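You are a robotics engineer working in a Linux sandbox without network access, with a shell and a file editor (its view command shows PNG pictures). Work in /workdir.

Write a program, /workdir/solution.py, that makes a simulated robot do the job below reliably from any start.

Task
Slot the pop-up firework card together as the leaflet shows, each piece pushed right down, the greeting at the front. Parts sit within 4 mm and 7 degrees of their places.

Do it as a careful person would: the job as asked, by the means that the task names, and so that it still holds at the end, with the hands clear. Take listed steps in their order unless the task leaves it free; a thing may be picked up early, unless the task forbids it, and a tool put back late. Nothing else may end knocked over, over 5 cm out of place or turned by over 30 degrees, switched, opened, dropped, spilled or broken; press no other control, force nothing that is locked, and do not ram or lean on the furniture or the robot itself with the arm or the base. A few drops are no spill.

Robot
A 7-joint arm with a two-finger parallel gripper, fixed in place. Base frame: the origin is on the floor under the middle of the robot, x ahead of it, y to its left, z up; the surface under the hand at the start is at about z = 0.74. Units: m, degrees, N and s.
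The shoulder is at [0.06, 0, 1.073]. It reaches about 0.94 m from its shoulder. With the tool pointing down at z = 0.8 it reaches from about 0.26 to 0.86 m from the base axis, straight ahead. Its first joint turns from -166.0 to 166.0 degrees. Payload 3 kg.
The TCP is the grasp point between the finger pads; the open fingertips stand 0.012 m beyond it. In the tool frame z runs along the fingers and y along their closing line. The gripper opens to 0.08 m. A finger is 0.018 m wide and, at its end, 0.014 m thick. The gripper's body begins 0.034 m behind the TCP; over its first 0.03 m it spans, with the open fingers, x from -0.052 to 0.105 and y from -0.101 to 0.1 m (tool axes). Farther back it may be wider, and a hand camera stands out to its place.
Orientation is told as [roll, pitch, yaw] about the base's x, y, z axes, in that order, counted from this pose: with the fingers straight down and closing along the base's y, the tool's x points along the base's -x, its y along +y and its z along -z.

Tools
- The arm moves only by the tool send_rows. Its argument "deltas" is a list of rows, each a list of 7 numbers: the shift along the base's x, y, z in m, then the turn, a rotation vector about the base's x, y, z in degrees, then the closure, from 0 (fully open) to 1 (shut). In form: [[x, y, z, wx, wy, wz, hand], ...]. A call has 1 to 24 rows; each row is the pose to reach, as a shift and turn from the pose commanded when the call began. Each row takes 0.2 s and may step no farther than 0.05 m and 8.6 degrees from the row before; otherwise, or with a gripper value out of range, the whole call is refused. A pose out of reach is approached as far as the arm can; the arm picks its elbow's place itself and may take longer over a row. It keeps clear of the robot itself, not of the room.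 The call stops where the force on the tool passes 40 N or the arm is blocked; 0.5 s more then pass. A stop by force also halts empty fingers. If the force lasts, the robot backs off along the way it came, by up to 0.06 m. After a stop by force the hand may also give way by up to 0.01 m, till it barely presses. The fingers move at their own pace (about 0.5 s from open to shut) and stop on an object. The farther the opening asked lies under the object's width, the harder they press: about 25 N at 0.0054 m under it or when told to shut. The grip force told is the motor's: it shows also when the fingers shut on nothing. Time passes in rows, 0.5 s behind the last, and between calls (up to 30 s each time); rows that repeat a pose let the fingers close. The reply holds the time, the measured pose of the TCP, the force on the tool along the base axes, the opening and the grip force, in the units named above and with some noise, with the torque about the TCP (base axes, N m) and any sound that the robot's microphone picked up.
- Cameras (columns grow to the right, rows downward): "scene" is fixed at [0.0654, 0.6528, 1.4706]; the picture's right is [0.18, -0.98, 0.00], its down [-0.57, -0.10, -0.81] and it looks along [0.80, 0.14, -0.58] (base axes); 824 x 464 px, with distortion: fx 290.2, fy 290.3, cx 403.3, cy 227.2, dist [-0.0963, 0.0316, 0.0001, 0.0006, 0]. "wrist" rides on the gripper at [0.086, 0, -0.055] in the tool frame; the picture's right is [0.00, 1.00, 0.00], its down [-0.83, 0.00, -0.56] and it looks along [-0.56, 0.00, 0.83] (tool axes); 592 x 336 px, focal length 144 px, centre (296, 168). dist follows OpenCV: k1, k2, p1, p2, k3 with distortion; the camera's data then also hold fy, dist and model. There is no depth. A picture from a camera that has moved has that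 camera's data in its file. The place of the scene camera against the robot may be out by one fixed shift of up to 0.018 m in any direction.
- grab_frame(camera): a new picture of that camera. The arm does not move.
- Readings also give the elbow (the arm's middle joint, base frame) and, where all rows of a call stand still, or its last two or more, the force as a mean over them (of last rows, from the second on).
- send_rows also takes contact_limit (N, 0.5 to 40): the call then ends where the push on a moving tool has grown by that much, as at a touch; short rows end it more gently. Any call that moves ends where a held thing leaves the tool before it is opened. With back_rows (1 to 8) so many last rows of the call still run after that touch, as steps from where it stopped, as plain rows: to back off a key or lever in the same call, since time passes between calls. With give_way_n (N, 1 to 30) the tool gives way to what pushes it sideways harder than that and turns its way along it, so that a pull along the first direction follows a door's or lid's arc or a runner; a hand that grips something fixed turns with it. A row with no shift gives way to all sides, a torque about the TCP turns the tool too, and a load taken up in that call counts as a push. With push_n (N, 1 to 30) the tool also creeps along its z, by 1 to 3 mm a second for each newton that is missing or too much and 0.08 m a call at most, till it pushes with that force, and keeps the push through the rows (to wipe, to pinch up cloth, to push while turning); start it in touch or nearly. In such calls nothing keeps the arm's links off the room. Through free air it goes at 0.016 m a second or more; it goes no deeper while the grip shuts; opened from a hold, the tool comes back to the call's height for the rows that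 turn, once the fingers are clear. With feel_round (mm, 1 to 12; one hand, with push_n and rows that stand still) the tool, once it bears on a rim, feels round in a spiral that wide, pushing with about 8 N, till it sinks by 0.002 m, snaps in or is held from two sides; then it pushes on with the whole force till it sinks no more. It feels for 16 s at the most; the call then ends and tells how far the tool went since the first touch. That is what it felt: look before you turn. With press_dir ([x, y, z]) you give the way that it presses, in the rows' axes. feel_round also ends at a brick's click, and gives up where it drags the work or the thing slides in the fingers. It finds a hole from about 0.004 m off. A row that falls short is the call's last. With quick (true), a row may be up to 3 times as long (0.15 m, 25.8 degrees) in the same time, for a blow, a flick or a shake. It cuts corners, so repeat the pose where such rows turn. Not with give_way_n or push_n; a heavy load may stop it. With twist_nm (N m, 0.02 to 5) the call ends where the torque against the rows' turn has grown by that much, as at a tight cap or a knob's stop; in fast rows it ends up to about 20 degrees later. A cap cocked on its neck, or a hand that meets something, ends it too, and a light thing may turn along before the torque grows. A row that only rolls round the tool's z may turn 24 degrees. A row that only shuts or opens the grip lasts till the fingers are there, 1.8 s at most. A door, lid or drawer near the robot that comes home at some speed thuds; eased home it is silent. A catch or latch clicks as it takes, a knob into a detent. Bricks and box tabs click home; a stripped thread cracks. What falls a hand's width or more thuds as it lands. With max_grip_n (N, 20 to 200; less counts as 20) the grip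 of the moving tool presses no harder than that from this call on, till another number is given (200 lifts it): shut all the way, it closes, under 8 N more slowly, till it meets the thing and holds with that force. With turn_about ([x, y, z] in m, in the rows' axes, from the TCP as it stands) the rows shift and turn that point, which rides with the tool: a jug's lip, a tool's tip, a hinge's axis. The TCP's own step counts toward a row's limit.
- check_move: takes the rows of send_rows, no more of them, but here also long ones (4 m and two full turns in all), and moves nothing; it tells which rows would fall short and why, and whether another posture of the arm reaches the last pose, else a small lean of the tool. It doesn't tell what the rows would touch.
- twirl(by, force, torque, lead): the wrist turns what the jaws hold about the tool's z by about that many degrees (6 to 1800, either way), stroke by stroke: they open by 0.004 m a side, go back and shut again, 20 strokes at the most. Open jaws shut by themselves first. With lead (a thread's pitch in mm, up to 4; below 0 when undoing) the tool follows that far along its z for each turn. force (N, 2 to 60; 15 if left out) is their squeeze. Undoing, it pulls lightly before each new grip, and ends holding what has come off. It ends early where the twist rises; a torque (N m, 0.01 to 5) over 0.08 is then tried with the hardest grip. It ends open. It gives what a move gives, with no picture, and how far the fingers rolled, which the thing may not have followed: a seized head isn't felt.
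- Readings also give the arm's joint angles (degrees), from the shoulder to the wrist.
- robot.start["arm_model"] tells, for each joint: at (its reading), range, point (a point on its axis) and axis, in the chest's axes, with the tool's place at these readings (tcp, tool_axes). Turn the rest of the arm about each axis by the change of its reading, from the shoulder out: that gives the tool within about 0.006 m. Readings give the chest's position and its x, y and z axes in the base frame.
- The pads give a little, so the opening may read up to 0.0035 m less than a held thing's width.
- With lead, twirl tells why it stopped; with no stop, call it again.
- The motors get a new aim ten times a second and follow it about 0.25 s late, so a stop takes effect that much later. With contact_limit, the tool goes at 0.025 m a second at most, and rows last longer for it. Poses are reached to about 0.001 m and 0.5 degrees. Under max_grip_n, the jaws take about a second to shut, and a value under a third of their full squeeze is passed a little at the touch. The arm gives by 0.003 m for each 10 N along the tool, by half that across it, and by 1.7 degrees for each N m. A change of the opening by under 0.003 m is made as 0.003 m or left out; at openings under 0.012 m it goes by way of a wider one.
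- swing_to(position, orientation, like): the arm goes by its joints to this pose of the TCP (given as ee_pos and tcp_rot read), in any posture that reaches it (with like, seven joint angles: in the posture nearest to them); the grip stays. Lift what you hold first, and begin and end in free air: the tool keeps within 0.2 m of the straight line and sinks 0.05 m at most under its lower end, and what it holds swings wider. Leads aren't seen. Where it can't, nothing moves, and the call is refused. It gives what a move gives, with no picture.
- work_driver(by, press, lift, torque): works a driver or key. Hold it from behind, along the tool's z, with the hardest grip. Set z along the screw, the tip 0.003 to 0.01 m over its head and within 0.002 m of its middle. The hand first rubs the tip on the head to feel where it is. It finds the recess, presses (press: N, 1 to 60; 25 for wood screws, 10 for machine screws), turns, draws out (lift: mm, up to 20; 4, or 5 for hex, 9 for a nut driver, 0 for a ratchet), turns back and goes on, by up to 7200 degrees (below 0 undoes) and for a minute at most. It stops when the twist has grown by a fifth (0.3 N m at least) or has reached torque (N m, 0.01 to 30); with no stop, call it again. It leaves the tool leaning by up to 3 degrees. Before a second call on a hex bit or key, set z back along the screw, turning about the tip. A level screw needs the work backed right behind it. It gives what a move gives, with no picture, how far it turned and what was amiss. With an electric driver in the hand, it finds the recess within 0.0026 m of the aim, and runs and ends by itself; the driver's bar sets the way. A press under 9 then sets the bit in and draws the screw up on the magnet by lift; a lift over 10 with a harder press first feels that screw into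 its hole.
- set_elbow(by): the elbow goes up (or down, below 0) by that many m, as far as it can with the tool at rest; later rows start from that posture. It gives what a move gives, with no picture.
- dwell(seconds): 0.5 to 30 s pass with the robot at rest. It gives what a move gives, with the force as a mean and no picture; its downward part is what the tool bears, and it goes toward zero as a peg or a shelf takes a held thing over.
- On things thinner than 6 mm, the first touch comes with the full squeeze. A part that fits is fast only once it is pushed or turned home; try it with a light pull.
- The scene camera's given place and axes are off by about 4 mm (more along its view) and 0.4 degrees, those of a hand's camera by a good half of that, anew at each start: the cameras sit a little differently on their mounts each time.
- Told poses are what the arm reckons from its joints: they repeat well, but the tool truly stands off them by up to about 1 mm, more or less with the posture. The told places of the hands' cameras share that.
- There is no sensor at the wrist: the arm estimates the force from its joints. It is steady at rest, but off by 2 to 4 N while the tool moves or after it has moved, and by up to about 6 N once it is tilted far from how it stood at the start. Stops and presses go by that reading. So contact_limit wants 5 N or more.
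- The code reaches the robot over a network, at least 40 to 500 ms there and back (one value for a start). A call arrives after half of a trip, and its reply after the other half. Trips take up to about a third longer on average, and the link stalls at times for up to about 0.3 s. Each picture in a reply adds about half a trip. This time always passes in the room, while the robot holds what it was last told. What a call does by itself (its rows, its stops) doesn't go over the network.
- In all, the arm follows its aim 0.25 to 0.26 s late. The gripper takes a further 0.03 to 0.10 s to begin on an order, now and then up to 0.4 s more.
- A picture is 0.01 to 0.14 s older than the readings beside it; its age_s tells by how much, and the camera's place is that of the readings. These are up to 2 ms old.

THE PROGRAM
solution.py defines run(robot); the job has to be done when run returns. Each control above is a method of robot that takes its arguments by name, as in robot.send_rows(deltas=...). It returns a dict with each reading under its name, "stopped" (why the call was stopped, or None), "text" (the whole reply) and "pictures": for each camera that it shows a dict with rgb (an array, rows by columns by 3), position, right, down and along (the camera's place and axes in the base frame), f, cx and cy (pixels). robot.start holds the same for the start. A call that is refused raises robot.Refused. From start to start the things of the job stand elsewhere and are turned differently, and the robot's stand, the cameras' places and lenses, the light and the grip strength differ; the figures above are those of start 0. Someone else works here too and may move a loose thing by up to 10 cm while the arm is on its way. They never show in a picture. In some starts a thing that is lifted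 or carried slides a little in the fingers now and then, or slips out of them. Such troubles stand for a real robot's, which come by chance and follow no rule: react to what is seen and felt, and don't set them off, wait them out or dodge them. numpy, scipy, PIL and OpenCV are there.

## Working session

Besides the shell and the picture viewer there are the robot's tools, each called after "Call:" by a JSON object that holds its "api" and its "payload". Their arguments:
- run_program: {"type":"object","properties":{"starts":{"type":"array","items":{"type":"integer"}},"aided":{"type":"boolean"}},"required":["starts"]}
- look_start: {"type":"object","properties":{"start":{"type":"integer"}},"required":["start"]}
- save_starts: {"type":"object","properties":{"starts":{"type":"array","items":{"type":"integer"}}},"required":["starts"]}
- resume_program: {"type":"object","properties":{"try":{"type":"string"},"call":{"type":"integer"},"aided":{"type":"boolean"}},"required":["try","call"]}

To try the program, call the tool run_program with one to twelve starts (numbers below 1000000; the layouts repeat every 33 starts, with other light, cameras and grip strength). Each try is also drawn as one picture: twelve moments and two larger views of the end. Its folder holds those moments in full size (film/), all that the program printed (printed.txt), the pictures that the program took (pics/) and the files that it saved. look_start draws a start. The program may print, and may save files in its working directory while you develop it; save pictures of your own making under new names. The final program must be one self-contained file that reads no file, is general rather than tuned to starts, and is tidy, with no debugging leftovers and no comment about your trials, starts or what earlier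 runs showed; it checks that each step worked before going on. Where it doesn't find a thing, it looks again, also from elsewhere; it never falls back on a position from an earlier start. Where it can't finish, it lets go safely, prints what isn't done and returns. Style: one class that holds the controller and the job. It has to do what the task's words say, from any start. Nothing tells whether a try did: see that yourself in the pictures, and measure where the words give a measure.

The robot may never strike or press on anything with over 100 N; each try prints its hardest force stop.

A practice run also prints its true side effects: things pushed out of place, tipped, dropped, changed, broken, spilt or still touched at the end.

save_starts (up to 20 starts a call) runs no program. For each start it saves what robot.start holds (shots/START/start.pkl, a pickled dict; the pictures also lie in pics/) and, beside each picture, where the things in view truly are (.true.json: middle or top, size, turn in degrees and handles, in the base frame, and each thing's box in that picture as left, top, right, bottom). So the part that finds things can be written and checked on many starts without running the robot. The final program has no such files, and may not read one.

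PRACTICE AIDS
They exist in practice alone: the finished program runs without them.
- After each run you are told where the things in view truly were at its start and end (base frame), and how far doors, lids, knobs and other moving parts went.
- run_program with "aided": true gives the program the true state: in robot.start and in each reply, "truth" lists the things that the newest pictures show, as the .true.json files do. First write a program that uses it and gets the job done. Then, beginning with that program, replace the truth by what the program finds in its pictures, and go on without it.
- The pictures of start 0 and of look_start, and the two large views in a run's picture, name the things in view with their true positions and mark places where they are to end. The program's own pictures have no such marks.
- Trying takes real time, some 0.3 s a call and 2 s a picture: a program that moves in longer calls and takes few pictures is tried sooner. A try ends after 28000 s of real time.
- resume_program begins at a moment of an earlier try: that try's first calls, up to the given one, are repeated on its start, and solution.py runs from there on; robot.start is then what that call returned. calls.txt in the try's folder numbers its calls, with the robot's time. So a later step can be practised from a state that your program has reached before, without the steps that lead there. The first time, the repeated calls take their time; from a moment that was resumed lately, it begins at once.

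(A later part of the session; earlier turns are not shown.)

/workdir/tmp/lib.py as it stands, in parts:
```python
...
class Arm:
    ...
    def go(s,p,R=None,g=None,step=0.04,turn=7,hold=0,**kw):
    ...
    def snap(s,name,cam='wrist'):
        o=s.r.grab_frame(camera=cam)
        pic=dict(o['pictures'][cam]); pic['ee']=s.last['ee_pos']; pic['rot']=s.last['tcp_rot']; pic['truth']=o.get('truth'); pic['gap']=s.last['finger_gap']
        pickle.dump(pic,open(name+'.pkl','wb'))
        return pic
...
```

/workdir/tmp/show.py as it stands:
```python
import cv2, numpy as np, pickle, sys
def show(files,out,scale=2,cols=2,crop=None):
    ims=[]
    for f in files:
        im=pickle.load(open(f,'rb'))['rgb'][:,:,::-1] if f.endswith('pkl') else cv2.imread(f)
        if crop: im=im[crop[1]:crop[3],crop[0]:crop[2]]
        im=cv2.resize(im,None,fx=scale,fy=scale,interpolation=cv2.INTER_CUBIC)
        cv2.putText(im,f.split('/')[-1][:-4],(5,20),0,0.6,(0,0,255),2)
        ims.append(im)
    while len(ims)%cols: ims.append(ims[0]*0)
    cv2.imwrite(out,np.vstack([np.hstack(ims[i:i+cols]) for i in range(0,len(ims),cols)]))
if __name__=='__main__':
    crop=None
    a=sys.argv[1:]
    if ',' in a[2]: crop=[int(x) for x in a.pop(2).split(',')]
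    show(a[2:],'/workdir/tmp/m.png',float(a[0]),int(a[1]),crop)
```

View /workdir/tmp/m.png

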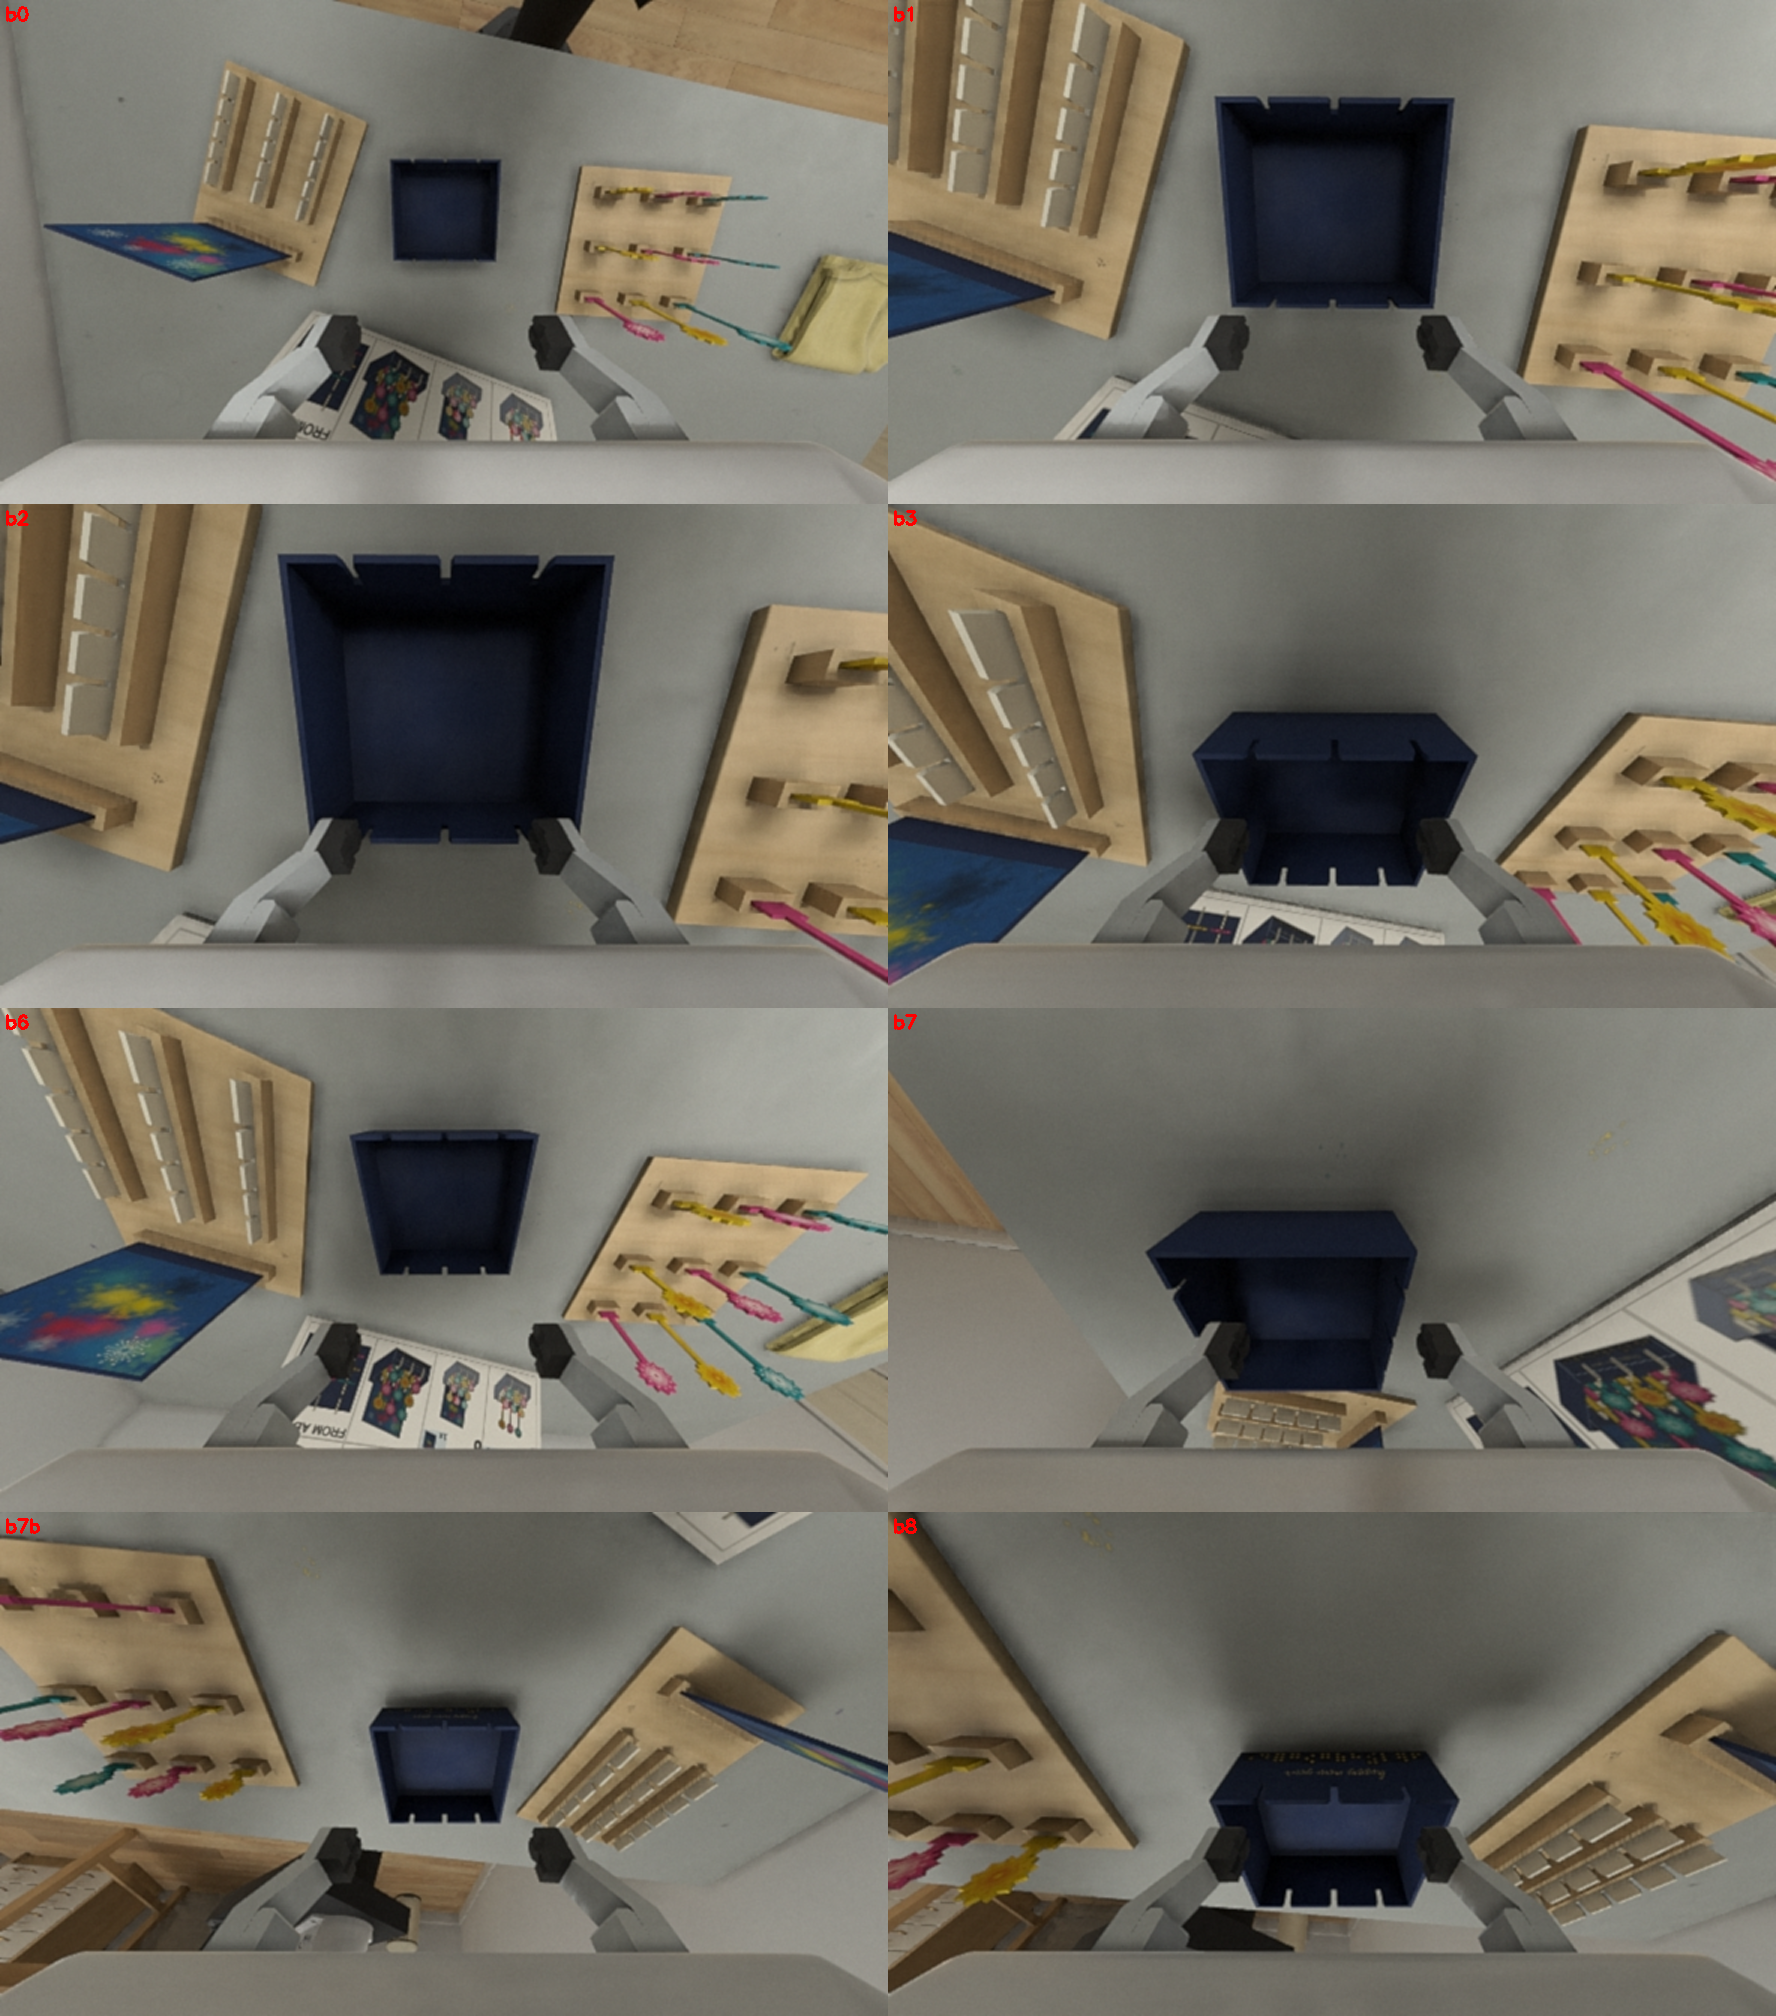

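```bash
cd /workdir; python3 tmp/show.py 1.5 2 runs/005_start6/s{1,2,4,5,6}.pkl runs/005_start6/c{1,2,3}.pkl; cat shots/*/pics/*.true.json | grep -o '"name": "[^"]*"' | sort | uniq -c
```

```text
     46 "name": "cut-out board"
    216 "name": "medium firework cut-out"
     72 "name": "night sky backdrop"
     72 "name": "pop-up card base"
      2 "name": "pop-up card leaflet"
    216 "name": "short firework cut-out"
    216 "name": "slotted card strut"
     10 "name": "strut board"
    216 "name": "tall firework cut-out"
      6 "name": "yellow baby t-shirt"
```

View /workdir/tmp/m.png

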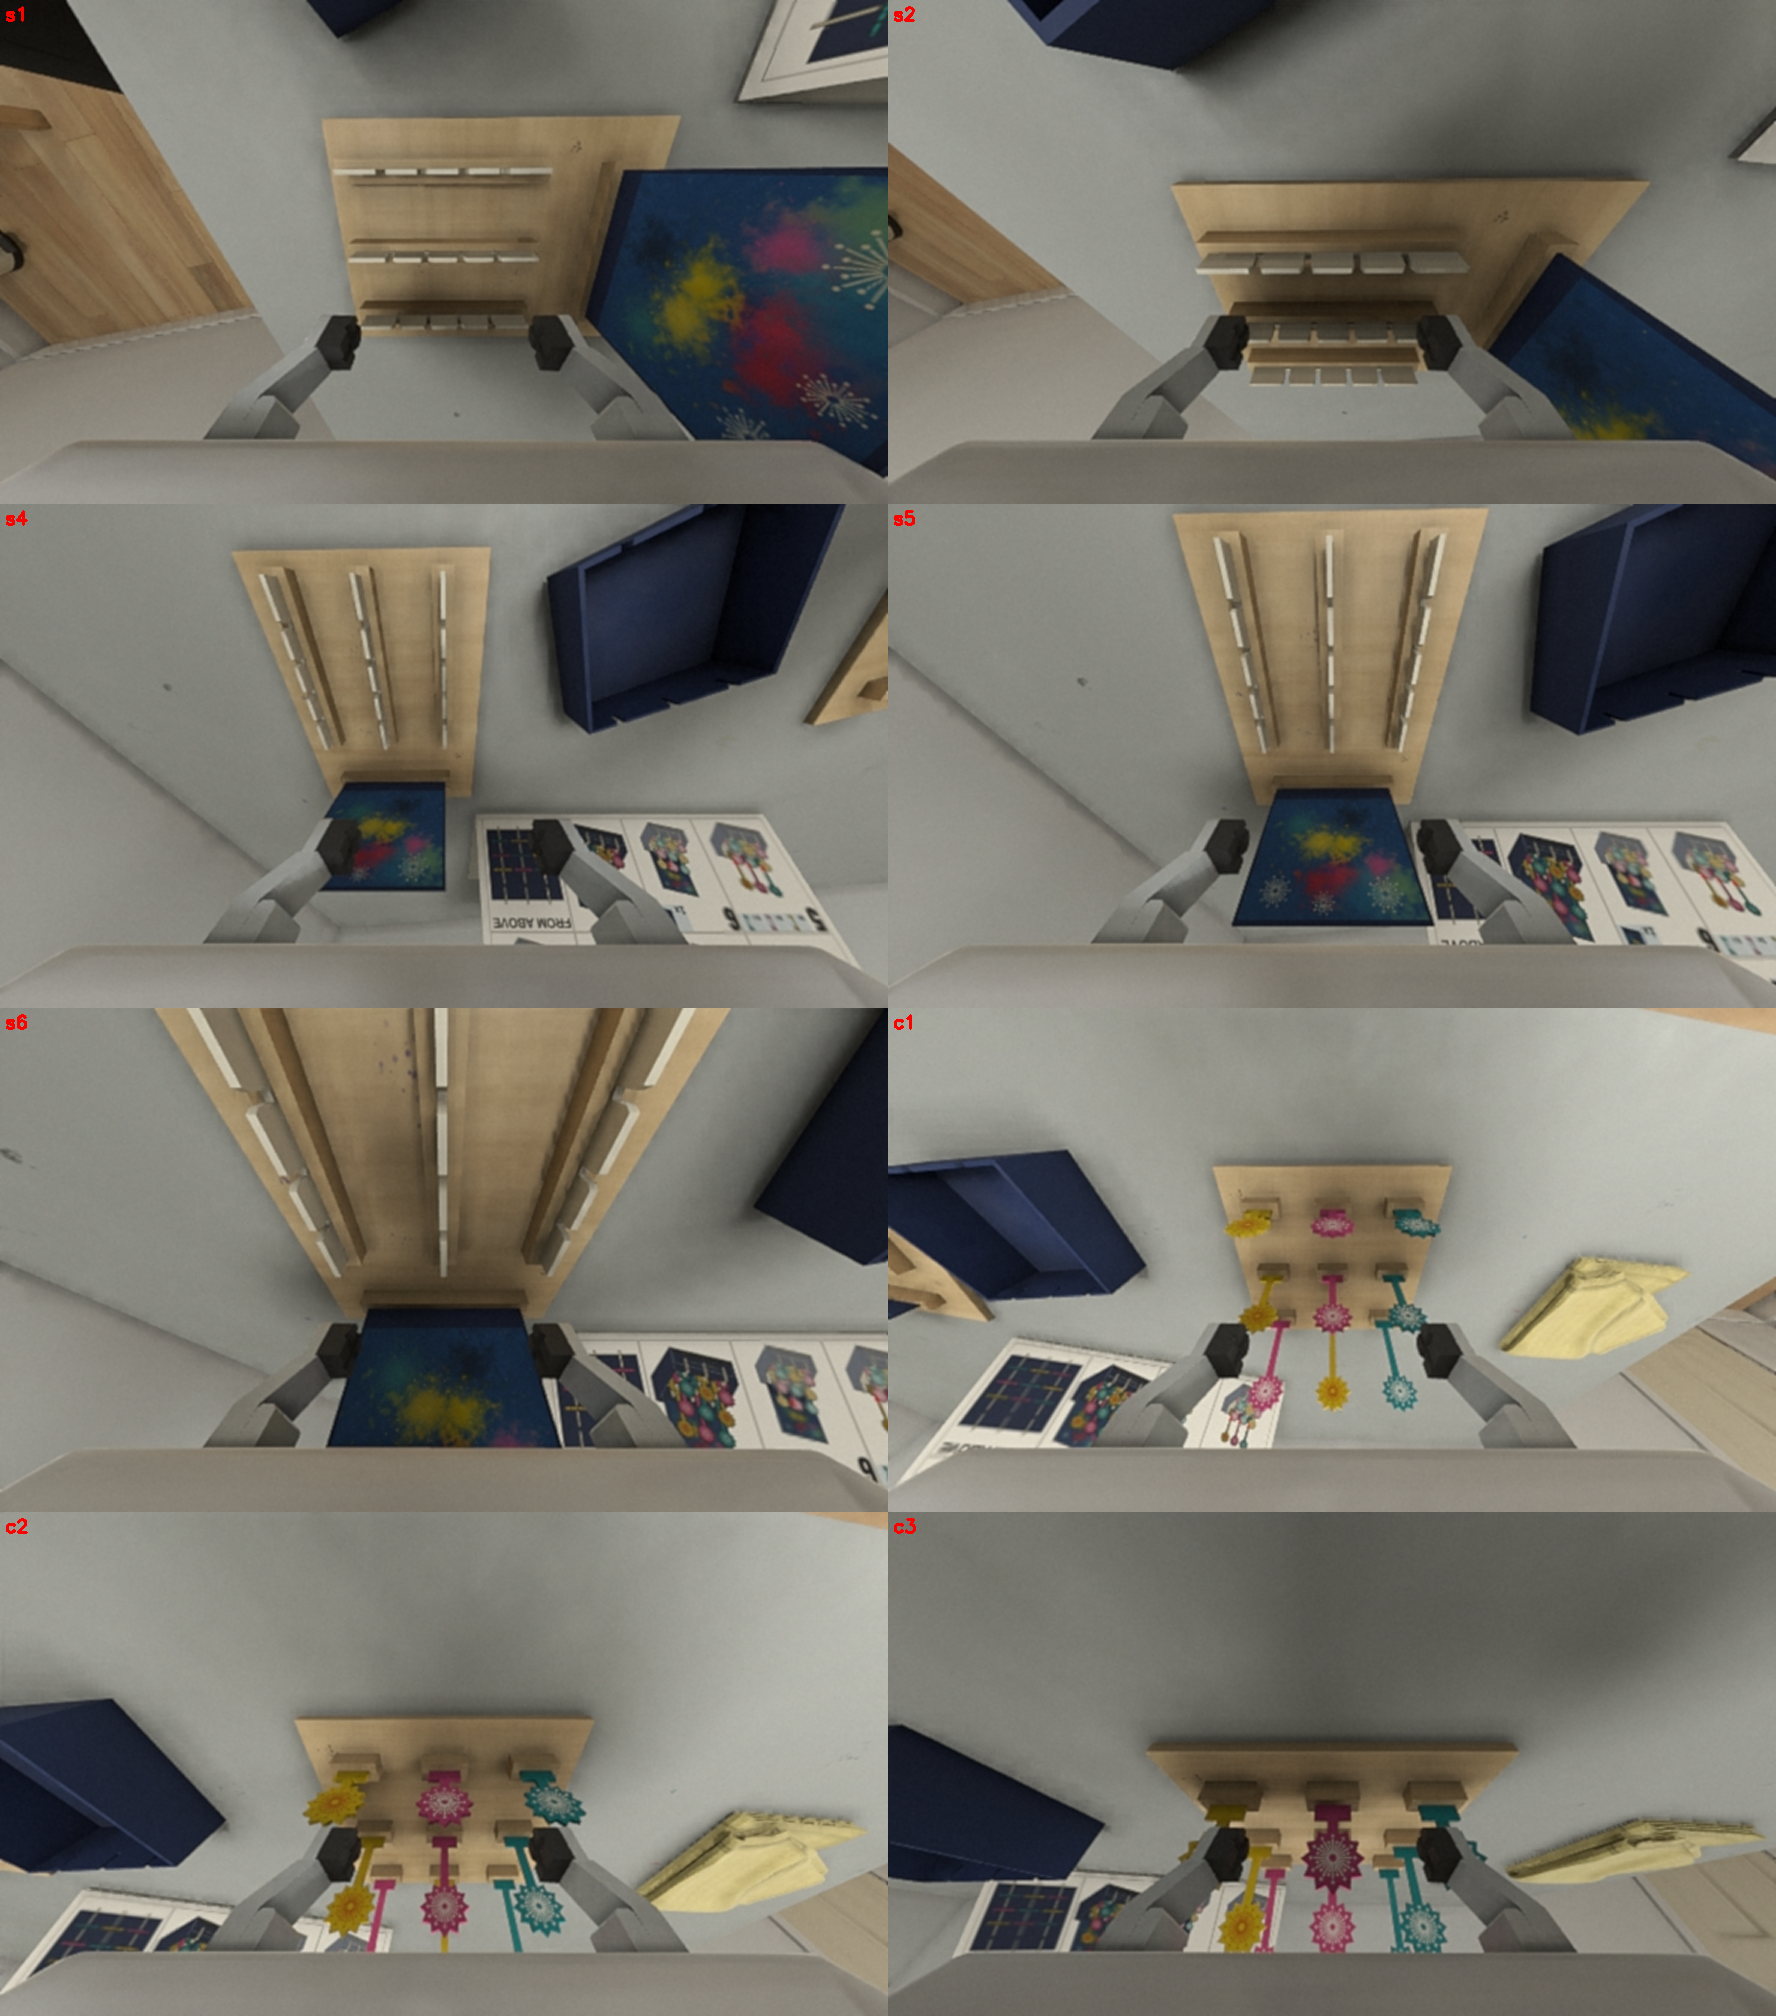

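```bash
cd /workdir; cat > tmp/tab.py <<'E'
import cv2, numpy as np, pickle, json,sys
def things(s):
    th={}
    for c in ('scene','wrist'):
        for t in json.load(open(f'/workdir/shots/{s}/pics/000_{c}.true.json'))['things']:
            th[(t['name'],tuple(t['centre']))]=t
    T={}
    for k,t in th.items(): T.setdefault(k[0],[]).append(t)
    return T
if __name__=='__main__':
  S=np.array([0.06,0])
  for s in range(33):
    T=things(s)
    k=T['night sky backdrop'][0]; y=np.radians(k['yaw']); u=np.array([np.cos(y),np.sin(y)]); n=np.array([-u[1],u[0]])
    K=np.array(k['centre'][:2]); 
    st=[np.array(t['centre'][:2]) for t in T['slotted card strut']]
    B=np.array(T['pop-up card base'][0]['centre'][:2])
    tall=[np.array(t['centre'][:2]) for t in T['tall firework cut-out']]
    o=f"{s:2d} bd plane {n@(K-S):.3f} side {u@(K-S):.3f} dist {np.linalg.norm(K-S):.3f} tilt{k['tilt']} strutmax {max(np.linalg.norm(x-S) for x in st):.3f} base {np.linalg.norm(B-S):.3f} tall {max(np.linalg.norm(x-S) for x in tall):.3f} rel {n@(K-st[1]):.4f} {u@(K-st[1]):.4f} base-rack {u@(B-st[1]):.3f} {n@(B-st[1]):.3f}"
    if 'strut board' in T: t=T['strut board'][0]; c=np.array(t['centre'][:2]); o+=f" {t['size']} {t['yaw']-k['yaw']} {n@(c-st[1]):.4f} {u@(c-st[1]):.4f} {t['foot_top_z']}"
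    print(o)
E
python3 tmp/tab.py
```

```text
 0 bd plane 0.541 side 0.625 dist 0.827 tilt2 strutmax 0.804 base 0.614 tall 0.705 rel 0.1222 -0.0003 base-rack -0.238 0.058
 1 bd plane 0.810 side 0.049 dist 0.812 tilt2 strutmax 0.695 base 0.571 tall 0.746 rel 0.1228 0.0011 base-rack -0.210 -0.140
 2 bd plane 0.633 side 0.438 dist 0.770 tilt2 strutmax 0.713 base 0.619 tall 0.732 rel 0.1226 0.0008 base-rack -0.250 0.080
 3 bd plane 0.776 side -0.096 dist 0.782 tilt2 strutmax 0.674 base 0.651 tall 0.748 rel 0.1220 0.0005 base-rack -0.233 -0.093
 4 bd plane 0.729 side 0.429 dist 0.846 tilt2 strutmax 0.779 base 0.656 tall 0.764 rel 0.1231 0.0001 base-rack -0.281 0.033
 5 bd plane 0.895 side 0.172 dist 0.911 tilt2 strutmax 0.806 base 0.733 tall 0.758 rel 0.1228 -0.0000 base-rack -0.247 -0.043
 6 bd plane 0.730 side 0.262 dist 0.776 tilt2 strutmax 0.689 base 0.592 tall 0.675 rel 0.1220 -0.0006 base-rack -0.236 -0.017
 7 bd plane 0.636 side 0.491 dist 0.804 tilt2 strutmax 0.754 base 0.682 tall 0.731 rel 0.1232 0.0002 base-rack -0.210 0.108
 8 bd plane 0.555 side 0.326 dist 0.643 tilt2 strutmax 0.578 base 0.554 tall 0.711 rel 0.1230 0.0008 base-rack -0.228 0.114
 9 bd plane 0.808 side 0.229 dist 0.839 tilt2 strutmax 0.743 base 0.600 tall 0.713 rel 0.1219 0.0009 base-rack -0.213 -0.086
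10 bd plane 0.781 side 0.302 dist 0.837 tilt2 strutmax 0.751 base 0.600 tall 0.797 rel 0.1224 0.0007 base-rack -0.316 -0.058
11 bd plane 0.723 side 0.316 dist 0.789 tilt2 strutmax 0.708 base 0.607 tall 0.660 rel 0.1223 0.0007 base-rack -0.234 0.002
12 bd plane 0.621 side 0.474 dist 0.781 tilt2 strutmax 0.731 base 0.585 tall 0.729 rel 0.1218 -0.0001 base-rack -0.255 0.044
13 bd plane 0.812 side 0.242 dist 0.847 tilt2 strutmax 0.754 base 0.655 tall 0.819 rel 0.1225 -0.0018 base-rack -0.264 -0.035
14 bd plane 0.718 side 0.498 dist 0.874 tilt2 strutmax 0.816 base 0.708 tall 0.712 rel 0.1224 0.0007 base-rack -0.213 0.053
15 bd plane 0.693 side 0.434 dist 0.818 tilt2 strutmax 0.755 base 0.584 tall 0.721 rel 0.1225 0.0000 base-rack -0.231 -0.023
16 bd plane 0.733 side 0.346 dist 0.810 tilt2 strutmax 0.732 base 0.651 tall 0.729 rel 0.1223 0.0007 base-rack -0.255 0.035
17 bd plane 0.582 side 0.494 dist 0.763 tilt2 strutmax 0.718 base 0.549 tall 0.748 rel 0.1225 0.0004 base-rack -0.290 0.051
18 bd plane 0.730 side 0.388 dist 0.827 tilt2 strutmax 0.755 base 0.706 tall 0.783 rel 0.1232 -0.0006 base-rack -0.232 0.081
19 bd plane 0.658 side 0.501 dist 0.827 tilt2 strutmax 0.776 base 0.589 tall 0.725 rel 0.1218 -0.0000 base-rack -0.290 0.014
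20 bd plane 0.833 side 0.130 dist 0.843 tilt2 strutmax 0.736 base 0.661 tall 0.730 rel 0.1224 -0.0012 base-rack -0.269 -0.064
21 bd plane 0.584 side 0.407 dist 0.711 tilt2 strutmax 0.654 base 0.511 tall 0.726 rel 0.1219 0.0012 base-rack -0.312 0.040
22 bd plane 0.736 side 0.396 dist 0.835 tilt2 strutmax 0.765 base 0.671 tall 0.731 rel 0.1231 -0.0001 base-rack -0.226 0.037
23 bd plane 0.758 side 0.228 dist 0.791 tilt2 strutmax 0.698 base 0.595 tall 0.686 rel 0.1219 0.0009 base-rack -0.274 -0.043 [0.19, 0.25, 0.023] 0.0 0.0394 0.0004 [0.74, 0.763]
24 bd plane 0.854 side 0.070 dist 0.857 tilt2 strutmax 0.743 base 0.618 tall 0.773 rel 0.1224 0.0009 base-rack -0.199 -0.128
25 bd plane 0.575 side 0.489 dist 0.755 tilt2 strutmax 0.712 base 0.540 tall 0.683 rel 0.1223 -0.0002 base-rack -0.261 0.036 [0.19, 0.25, 0.023] 0.0 0.0403 -0.0002 [0.74, 0.763]
26 bd plane 0.730 side 0.383 dist 0.824 tilt2 strutmax 0.752 base 0.626 tall 0.716 rel 0.1231 -0.0007 base-rack -0.219 -0.002
27 bd plane 0.698 side 0.370 dist 0.790 tilt2 strutmax 0.718 base 0.641 tall 0.729 rel 0.1226 0.0008 base-rack -0.242 0.053
28 bd plane 0.738 side 0.398 dist 0.839 tilt2 strutmax 0.767 base 0.672 tall 0.782 rel 0.1223 0.0000 base-rack -0.262 0.042
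29 bd plane 0.871 side 0.053 dist 0.873 tilt2 strutmax 0.757 base 0.604 tall 0.748 rel 0.1227 0.0006 base-rack -0.178 -0.157
30 bd plane 0.824 side 0.218 dist 0.852 tilt2 strutmax 0.754 base 0.646 tall 0.795 rel 0.1221 0.0000 base-rack -0.258 -0.057
31 bd plane 0.657 side 0.266 dist 0.709 tilt2 strutmax 0.626 base 0.550 tall 0.734 rel 0.1230 0.0007 base-rack -0.305 0.014 [0.19, 0.25, 0.023] 0.0 0.0403 -0.0000 [0.74, 0.763]
32 bd plane 0.721 side 0.268 dist 0.769 tilt2 strutmax 0.682 base 0.660 tall 0.761 rel 0.1227 0.0006 base-rack -0.300 0.061
```

```bash
cd /workdir; cat tmp/lib.py > solution.py; cat >> solution.py <<'E'
def dirv(a): return np.array([np.cos(np.radians(a)),np.sin(np.radians(a)),0])
def Z(a): return Rot.from_euler('z',a,degrees=True)
def run(robot):
    a=Arm(robot)
    def tr():
        T={}
        for t in a.last['truth']: T.setdefault(t['name'],[]).append(t)
        return T
    def rep(n):
        L=a.last; print(n,L['clock'],L['ee_pos'],L['tcp_rot'],'F',L['wrist_force'],L.get('mean force'),'M',L['moment'],L['finger_gap'],L['finger_force'],L['stopped'], [l for l in L['text'].split('\n') if 'sound' in l or 'hear' in l])
    T=tr()
    b=T['pop-up card base'][0]; B=np.array(b['centre']); by=b['yaw']; B[2]=0
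    up=np.array([0,0,1.])
    G=lambda w:1-w/0.08
    P=B+dirv(by)*0.065
    a.go(P+up*0.92,Z(56),g=G(0.02)); a.go(P+up*0.783,hold=1); rep('at wall')
    a.go(a.p,g=1,hold=2); rep('grip'); a.snap('g0')
    a.go(a.p+up*0.003); 
    for k in range(1,9):
        d=152*k/8
        a.go(B+dirv(by+d)*0.065+up*0.786,Z(56+d)); 
    rep('turned')
    a.go(a.p-up*0.003); a.go(a.p,g=G(0.02),hold=2); a.go(a.p+up*0.15); by=by+152-360
    a.go(B+up*0.93,Z(33)); a.snap('g1')
    o=robot.grab_frame(camera='wrist'); b=[t for t in o['truth'] if t['name']=='pop-up card base'][0]; print(b); B=np.array(b['centre']); by=b['yaw']; B[2]=0
    for i,s in enumerate(T['slotted card strut']):
        S=np.array(s['centre']); S[2]=0; sy=s['yaw']
        a.go(S+up*0.86,Z(sy),g=G(0.016)); a.go(S+up*0.777,hold=2); rep('at strut'); a.snap(f'p{i}a')
        a.go(a.p,g=1,hold=2); rep('grip'); a.snap(f'p{i}b')
        a.go(a.p+up*0.02,step=0.005); rep('lift'); a.go(a.p+up*0.06); a.snap(f'p{i}c')
        P=B+dirv(by)*0.04*(i-1)
        a.go(P+up*0.857,Z(by+90)); a.go(P+up*0.822,hold=2); rep('hover'); a.snap(f'p{i}d')
        for z in np.arange(0.818,0.785,-0.002):
            ok=a.go(P+up*z,hold=2); rep('  z %.3f'%z)
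            if not ok or a.last['wrist_force'][2]>18: break
        a.snap(f'p{i}e')
        a.go(a.last['ee_pos'],g=G(0.012),hold=3); a.go(a.p+up*0.07); a.snap(f'p{i}f')
    S=np.array(T['slotted card strut'][1]['centre']); S[2]=0
    a.go(S+up*0.87,Z(sy),g=G(0.035)); a.go(S+up*0.765,hold=2); rep('at rail'); a.snap('r0')
    a.go(a.p,g=1,hold=2); rep('grip')
    for k in range(4):
        if not a.go(a.p-dirv(sy)*0.015,step=0.005,contact_limit=15): break
        rep('drag')
    a.go(a.p,g=G(0.035),hold=2); a.go(a.p+up*0.15); a.snap('r1')
E
```

```text
(no output)
```

Call:
{"api": "run_program", "payload": {"starts": [6], "aided": true}}

```text
start 6: the program ran to its end; ended at 142 s after 126 calls; force stops 0; side effects: none; picture: runs/006_start6/film.png
truly, at the start (base frame, m): pop-up card base middle [0.57, 0.3, 0.765], turned 146.0 degrees; slotted card strut middle [0.68, 0.161, 0.763], turned 33.0 degrees; slotted card strut middle [0.713, 0.111, 0.763], turned 33.0 degrees; slotted card strut middle [0.746, 0.061, 0.763], turned 33.0 degrees; short firework cut-out middle [0.316, 0.445, 0.781], turned -38.0 degrees; short firework cut-out middle [0.368, 0.405, 0.781], turned -38.0 degrees; short firework cut-out middle [0.264, 0.486, 0.781], turned -38.0 degrees; medium firework cut-out middle [0.414, 0.464, 0.794], turned -38.0 degrees; medium firework cut-out middle [0.31, 0.545, 0.794], turned -38.0 degrees; medium firework cut-out middle [0.362, 0.504, 0.794], turned -38.0 degrees; tall firework cut-out middle [0.358, 0.606, 0.807], turned -38.0 degrees; tall firework cut-out middle [0.462, 0.524, 0.807], turned -38.0 degrees; tall firework cut-out middle [0.41, 0.565, 0.807], turned -38.0 degrees; night sky backdrop middle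 [0.815, 0.178, 0.818], turned -57.0 degrees; cut-out board middle [0.362, 0.504, 0.751], turned -38.0 degrees; pop-up card leaflet middle [0.792, 0.538, 0.873], turned -57.0 degrees
truly, at the end (base frame, m): pop-up card base middle [0.57, 0.3, 0.765], turned -62.0 degrees; slotted card strut middle [0.552, 0.335, 0.776], turned 28.0 degrees; slotted card strut middle [0.571, 0.3, 0.776], turned 28.0 degrees; slotted card strut middle [0.589, 0.265, 0.776], turned 28.0 degrees; short firework cut-out middle [0.316, 0.445, 0.781], turned -38.0 degrees; short firework cut-out middle [0.368, 0.405, 0.781], turned -38.0 degrees; short firework cut-out middle [0.264, 0.486, 0.781], turned -38.0 degrees; medium firework cut-out middle [0.414, 0.464, 0.794], turned -38.0 degrees; medium firework cut-out middle [0.31, 0.545, 0.794], turned -38.0 degrees; medium firework cut-out middle [0.362, 0.504, 0.794], turned -38.0 degrees; tall firework cut-out middle [0.358, 0.606, 0.807], turned -38.0 degrees; tall firework cut-out middle [0.462, 0.524, 0.807], turned -38.0 degrees; tall firework cut-out middle [0.41, 0.565, 0.807], turned -38.0 degrees; night sky backdrop middle [0.772, 0.148, 0.818], turned -57.0 degrees; strut board middle [0.698, 0.1, 0.751], turned -57.0 degrees
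6.3 None []
SHORT [0.58977886 0.2646821  0.79      ] clock: 123.6
ee_pos: [0.5908, 0.2654, 0.7946]
tcp_rot: [0.1, 0.3, 28.4]
wrist_force: [-2.5, -1.8, 10.8]
mean force: [-2.53, -1.79, 10.94]
moment: [0.02, 0.08, 0.06]
finger_gap: 0.0023
finger_force: 26.4
joint angles: [17.6, 33.6, 8.6, 116.4, -9.2, 30.9, 4.3]
elbow: [0.2881, 0.085, 1.291]
joints allow a turn about the tool's z of: [160.0, -240.0]
chest position: [-0.0003, -0.0001, 1.0729]
chest axes: [[1.0, 0.0, 0.0002], [0.0, 1.0, 0.0001], [-0.0002, -0.0001, 1.0]]
  z 0.790 123.6 [0.5908, 0.2654, 0.7946] [0.1, 0.3, 28.4] F [-2.5, -1.8, 10.8] [-2.53, -1.79, 10.94] M [0.02, 0.08, 0.06] 0.0023 26.4 None []
SHORT [0.58977886 0.2646821  0.788     ] clock: 124.8
ee_pos: [0.5908, 0.2654, 0.7945]
tcp_rot: [0.0, -0.3, 28.4]
wrist_force: [-3.8, -3.2, 24.1]
mean force: [-3.99, -3.33, 24.1]
moment: [0.1, 0.0, 0.05]
finger_gap: 0.0023
finger_force: 26.0
joint angles: [17.7, 33.6, 8.5, 116.8, -9.3, 30.0, 4.4]
elbow: [0.2868, 0.085, 1.291]
joints allow a turn about the tool's z of: [160.0, -240.0]
chest position: [-0.0006, -0.0002, 1.0729]
chest axes: [[1.0, 0.0, 0.0005], [0.0, 1.0, 0.0002], [-0.0005, -0.0002, 1.0]]
  z 0.788 124.8 [0.5908, 0.2654, 0.7945] [0.0, -0.3, 28.4] F [-3.8, -3.2, 24.1] [-3.99, -3.33, 24.1] M [0.1, 0.0, 0.05] 0.0023 26.0 None []
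SHORT [0.5908 0.2654 0.8645] clock: 128.2
ee_pos: [0.5892, 0.265, 0.853]
tcp_rot: [-0.1, 0.1, 28.4]
wrist_force: [-0.2, 0.1, -0.2]
moment: [0.1, -0.1, 0.04]
finger_gap: 0.0122
finger_force: 0.1
joint angles: [16.7, 26.1, 10.0, 118.1, -7.6, 36.5, 3.4]
elbow: [0.2589, 0.0739, 1.3211]
joints allow a turn about the tool's z of: [160.0, -240.0]
chest position: [-0.0001, 0.0, 1.0729]
chest axes: [[1.0, 0.0, 0.0], [0.0, 1.0, 0.0], [0.0, 0.0, 1.0]]
at rail 131.5 [0.713, 0.1106, 0.7654] [0.0, -0.1, 32.6] F [-0.2, -0.7, 0.1] [0.0, -0.35, -0.07] M [0.1, -0.02, 0.14] 0.0352 0.1 None []
grip 133.0 [0.713, 0.1107, 0.7655] [0.0, -0.1, 32.9] F [-0.2, -0.5, 0.2] [-0.24, -0.6, 0.17] M [0.01, -0.01, 0.32] 0.016 26.2 None []
drag 134.2 [0.7005, 0.1022, 0.7651] [0.0, -0.1, 32.6] F [1.8, 0.7, 0.2] None M [0.16, -0.01, -0.01] 0.016 26.2 None []
drag 136.2 [0.6881, 0.0947, 0.7649] [0.1, 0.0, 32.6] F [-0.4, 0.1, 0.3] None M [0.06, 0.25, 0.24] 0.016 25.9 None []
drag 137.3 [0.6759, 0.0862, 0.7658] [0.1, 0.2, 32.6] F [1.0, -0.1, -1.6] None M [-0.07, 0.03, 0.27] 0.016 25.7 None []
drag 138.5 [0.6638, 0.0786, 0.7658] [0.1, 0.1, 32.6] F [1.8, -0.7, -1.2] None M [0.13, 0.32, 0.14] 0.016 25.9 None []
```

```bash
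cd /workdir; grep -E '^(at|grip|turned|lift|hover|  z|drag|\{)' runs/006_start6/printed.txt | cut -c1-190 | head -45; python3 tmp/show.py 1.5 2 runs/006_start6/{g1,p0a,p0c,p0d,p1e,p2f,r0,r1}.pkl
```

```text
at wall 3.8 [0.5161, 0.3367, 0.7829] [-0.1, 0.1, 56.1] F [1.0, 0.2, -0.8] None M [-0.02, -0.02, 0.08] 0.0203 0.1 None []
grip 5.2 [0.5161, 0.3367, 0.783] [0.0, 0.1, 56.1] F [1.0, 0.4, -0.8] [0.9, 0.23, -0.61] M [0.02, -0.04, 0.08] 0.003 26.1 None []
turned 15.8 [0.6006, 0.2418, 0.7859] [-0.1, 0.3, -152.2] F [0.3, -0.4, -0.5] None M [0.09, -0.27, 0.08] 0.003 26.4 None []
{'name': 'pop-up card base', 'centre': [0.571, 0.3, 0.765], 'size': [0.133, 0.125, 0.05], 'yaw': -62.0, 'tilt': 0, 'foot_top_z': [0.74, 0.79]}
at strut 29.0 [0.6801, 0.1606, 0.7768] [0.1, -0.1, 33.2] F [0.0, 0.3, 0.2] [0.02, -0.17, 0.11] M [0.02, -0.13, 0.11] 0.016 0.0 None []
grip 30.5 [0.6801, 0.1607, 0.7769] [0.1, -0.1, 33.2] F [-0.2, 0.6, 0.4] [-0.14, 0.47, 0.29] M [0.04, -0.15, 0.15] 0.0023 26.6 None []
lift 32.2 [0.68, 0.1602, 0.7967] [0.1, -0.1, 33.1] F [-0.2, -0.8, -0.6] None M [0.23, -0.27, 0.07] 0.0023 26.6 None []
hover 36.3 [0.5518, 0.3349, 0.8222] [0.0, 0.0, 28.1] F [-0.3, 0.0, 0.0] [-0.13, 0.04, -0.22] M [0.12, -0.25, 0.07] 0.0023 26.1 None []
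  z 0.818 37.6 [0.5519, 0.3351, 0.8182] [0.0, 0.0, 28.1] F [-0.6, -0.1, 1.5] [-0.56, -0.09, 1.32] M [0.21, -0.23, 0.14] 0.0023 26.0 None []
  z 0.816 38.8 [0.5517, 0.3351, 0.8163] [0.0, 0.0, 28.1] F [-0.8, 0.0, 1.3] [-0.78, -0.01, 1.28] M [0.13, -0.26, 0.19] 0.0023 25.6 None []
  z 0.814 40.0 [0.5518, 0.335, 0.8142] [0.0, 0.0, 28.1] F [-0.4, 0.1, 1.3] [-0.42, 0.13, 1.26] M [0.05, -0.18, 0.21] 0.0023 26.7 None []
  z 0.812 41.1 [0.5518, 0.3351, 0.8123] [0.0, 0.0, 28.1] F [-0.4, -0.1, 1.3] [-0.36, -0.12, 1.28] M [0.05, -0.11, 0.19] 0.0023 26.0 None []
  z 0.810 42.3 [0.552, 0.3353, 0.81] [0.0, 0.0, 28.1] F [-0.7, -0.3, 0.4] [-0.57, -0.41, 0.58] M [0.11, -0.34, 0.05] 0.0023 26.3 None []
  z 0.808 43.5 [0.5517, 0.3352, 0.8077] [0.0, 0.0, 28.1] F [-0.6, -0.1, 0.3] [-0.52, -0.09, 0.31] M [0.1, -0.35, 0.1] 0.0023 26.0 None []
  z 0.806 44.7 [0.5518, 0.335, 0.8056] [0.0, 0.0, 28.1] F [-0.1, -0.8, 1.0] [0.0, -0.78, 1.01] M [0.27, -0.27, 0.13] 0.0023 26.0 None []
  z 0.804 45.9 [0.5517, 0.3352, 0.8045] [0.0, 0.0, 28.1] F [0.5, -0.6, 1.4] [0.56, -0.59, 1.33] M [0.16, -0.18, 0.13] 0.0023 26.2 None []
  z 0.802 47.1 [0.5518, 0.3353, 0.802] [0.0, 0.0, 28.1] F [-0.1, -0.6, 2.1] [0.0, -0.64, 1.98] M [0.26, -0.21, 0.16] 0.0023 26.2 None []
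  z 0.800 48.2 [0.5518, 0.3352, 0.8001] [0.0, 0.0, 28.1] F [0.8, -0.3, 2.0] [0.73, -0.32, 2.02] M [0.17, -0.23, 0.05] 0.0023 25.8 None []
  z 0.798 49.5 [0.5519, 0.3352, 0.798] [0.0, 0.0, 28.1] F [0.3, -0.7, 0.7] [0.33, -0.8, 0.8] M [0.24, -0.16, 0.01] 0.0023 26.1 None []
  z 0.796 50.7 [0.5518, 0.335, 0.7963] [0.0, 0.0, 28.1] F [0.3, 0.1, 1.6] [0.33, 0.03, 1.48] M [0.17, -0.13, 0.05] 0.0023 26.0 None []
  z 0.794 51.9 [0.5519, 0.3353, 0.7941] [0.0, 0.0, 28.1] F [-0.2, -0.1, 2.1] [-0.16, -0.14, 2.06] M [0.27, -0.13, 0.11] 0.0023 25.8 None []
  z 0.792 53.1 [0.5518, 0.3352, 0.7921] [0.0, 0.0, 28.1] F [0.2, -0.5, 1.9] [0.21, -0.44, 1.87] M [0.24, -0.07, 0.15] 0.0023 26.1 None []
  z 0.790 54.3 [0.5516, 0.3352, 0.7901] [0.0, 0.0, 28.1] F [0.1, -0.3, 1.5] [0.17, -0.36, 1.55] M [0.16, -0.16, 0.17] 0.0023 25.7 None []
  z 0.788 55.4 [0.552, 0.3353, 0.79] [0.0, -0.2, 28.1] F [-0.7, -1.9, 4.6] [-0.53, -0.96, 5.34] M [0.21, -0.26, 0.15] 0.0023 25.8 None []
  z 0.786 56.6 [0.5525, 0.3356, 0.79] [0.0, -0.1, 28.1] F [-2.2, -1.9, 7.7] [-2.54, -2.39, 9.0] M [0.31, -0.39, 0.17] 0.0023 26.0 None []
at strut 63.5 [0.7128, 0.1115, 0.7771] [-0.1, 0.0, 33.0] F [-0.3, -0.5, 1.2] [0.04, -0.41, 0.95] M [0.23, -0.14, 0.11] 0.0161 0.1 None []
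grip 65.0 [0.7128, 0.1114, 0.7772] [-0.2, 0.0, 33.0] F [-0.2, -0.7, 1.3] [-0.28, -0.59, 1.28] M [0.2, -0.19, 0.15] 0.0023 25.9 None []
lift 66.8 [0.7124, 0.1117, 0.7967] [-0.1, 0.1, 33.0] F [0.9, -0.5, -1.1] None M [0.28, -0.01, 0.1] 0.0023 25.7 None []
hover 70.8 [0.5707, 0.3009, 0.8226] [0.1, 0.0, 27.8] F [0.2, -0.4, 0.3] [0.27, -0.21, 0.07] M [-0.01, -0.11, 0.14] 0.0023 26.4 None []
  z 0.818 72.1 [0.5704, 0.3007, 0.8182] [0.1, 0.1, 27.8] F [-0.1, -0.4, 1.1] [-0.01, -0.33, 0.92] M [0.0, -0.09, 0.01] 0.0023 26.1 None []
  z 0.816 73.3 [0.5705, 0.3007, 0.8165] [0.1, 0.0, 27.8] F [0.0, 0.3, -0.4] [0.03, 0.23, -0.38] M [-0.01, -0.1, 0.07] 0.0023 25.8 None []
  z 0.814 74.5 [0.5706, 0.3005, 0.8145] [0.1, 0.0, 27.8] F [0.8, 0.1, 0.2] [0.81, 0.17, 0.19] M [-0.01, -0.22, 0.08] 0.0023 26.2 None []
  z 0.812 75.7 [0.5707, 0.3008, 0.8123] [0.1, 0.0, 27.8] F [0.5, -0.1, 0.6] [0.42, -0.07, 0.63] M [0.02, -0.15, 0.2] 0.0023 26.2 None []
  z 0.810 76.9 [0.5704, 0.3007, 0.8105] [0.1, 0.0, 27.8] F [-0.1, -0.1, 1.2] [-0.07, -0.12, 1.13] M [0.21, -0.22, 0.13] 0.0023 25.7 None []
  z 0.808 78.0 [0.5704, 0.3007, 0.8081] [0.1, 0.0, 27.8] F [-0.3, 0.4, 1.4] [-0.18, 0.37, 1.45] M [0.01, -0.3, 0.22] 0.0023 26.1 None []
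  z 0.806 79.2 [0.5705, 0.3006, 0.8062] [0.1, 0.0, 27.8] F [0.0, -0.1, 1.0] [0.06, 0.01, 0.98] M [0.08, -0.07, 0.14] 0.0023 25.6 None []
  z 0.804 80.4 [0.5707, 0.3005, 0.8036] [0.1, 0.1, 27.8] F [0.4, 0.3, 1.3] [0.44, 0.33, 1.33] M [0.04, -0.06, 0.14] 0.0023 26.0 None []
  z 0.802 81.6 [0.5709, 0.3007, 0.8021] [0.1, 0.1, 27.8] F [0.3, 0.9, 0.4] [0.27, 0.65, 0.51] M [-0.13, -0.04, 0.12] 0.0023 26.5 None []
  z 0.800 82.8 [0.5705, 0.3008, 0.8001] [0.1, 0.0, 27.8] F [0.3, 0.4, 0.3] [0.28, 0.41, 0.3] M [0.01, -0.07, 0.22] 0.0023 25.7 None []
  z 0.798 84.0 [0.5705, 0.3005, 0.7983] [0.1, 0.0, 27.8] F [-0.3, 0.3, 0.8] [-0.24, 0.34, 0.72] M [0.01, -0.19, 0.25] 0.0023 26.1 None []
  z 0.796 85.2 [0.5706, 0.3006, 0.7963] [0.1, 0.0, 27.8] F [0.5, 0.6, 0.6] [0.47, 0.48, 0.61] M [0.08, -0.04, 0.14] 0.0023 26.1 None []
  z 0.794 86.3 [0.5709, 0.3006, 0.7943] [0.1, 0.0, 27.8] F [1.5, 0.5, 0.7] [1.52, 0.43, 0.67] M [0.04, 0.1, 0.18] 0.0023 26.6 None []
  z 0.792 87.5 [0.571, 0.3006, 0.7922] [0.1, 0.0, 27.8] F [0.1, 0.0, 1.5] [0.15, 0.11, 1.54] M [0.21, -0.02, 0.23] 0.0023 25.8 None []
  z 0.790 88.7 [0.5713, 0.3008, 0.7921] [0.1, -0.1, 27.8] F [-0.3, -0.2, 4.2] [-0.29, -0.25, 4.78] M [0.29, -0.1, 0.23] 0.0023 26.2 None []
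  z 0.788 89.9 [0.5714, 0.3008, 0.7921] [0.1, -0.1, 27.8] F [-2.1, -1.2, 10.0] [-2.68, -1.51, 9.89] M [0.1, 0.24, 0.19] 0.0023 25.6 None []
```

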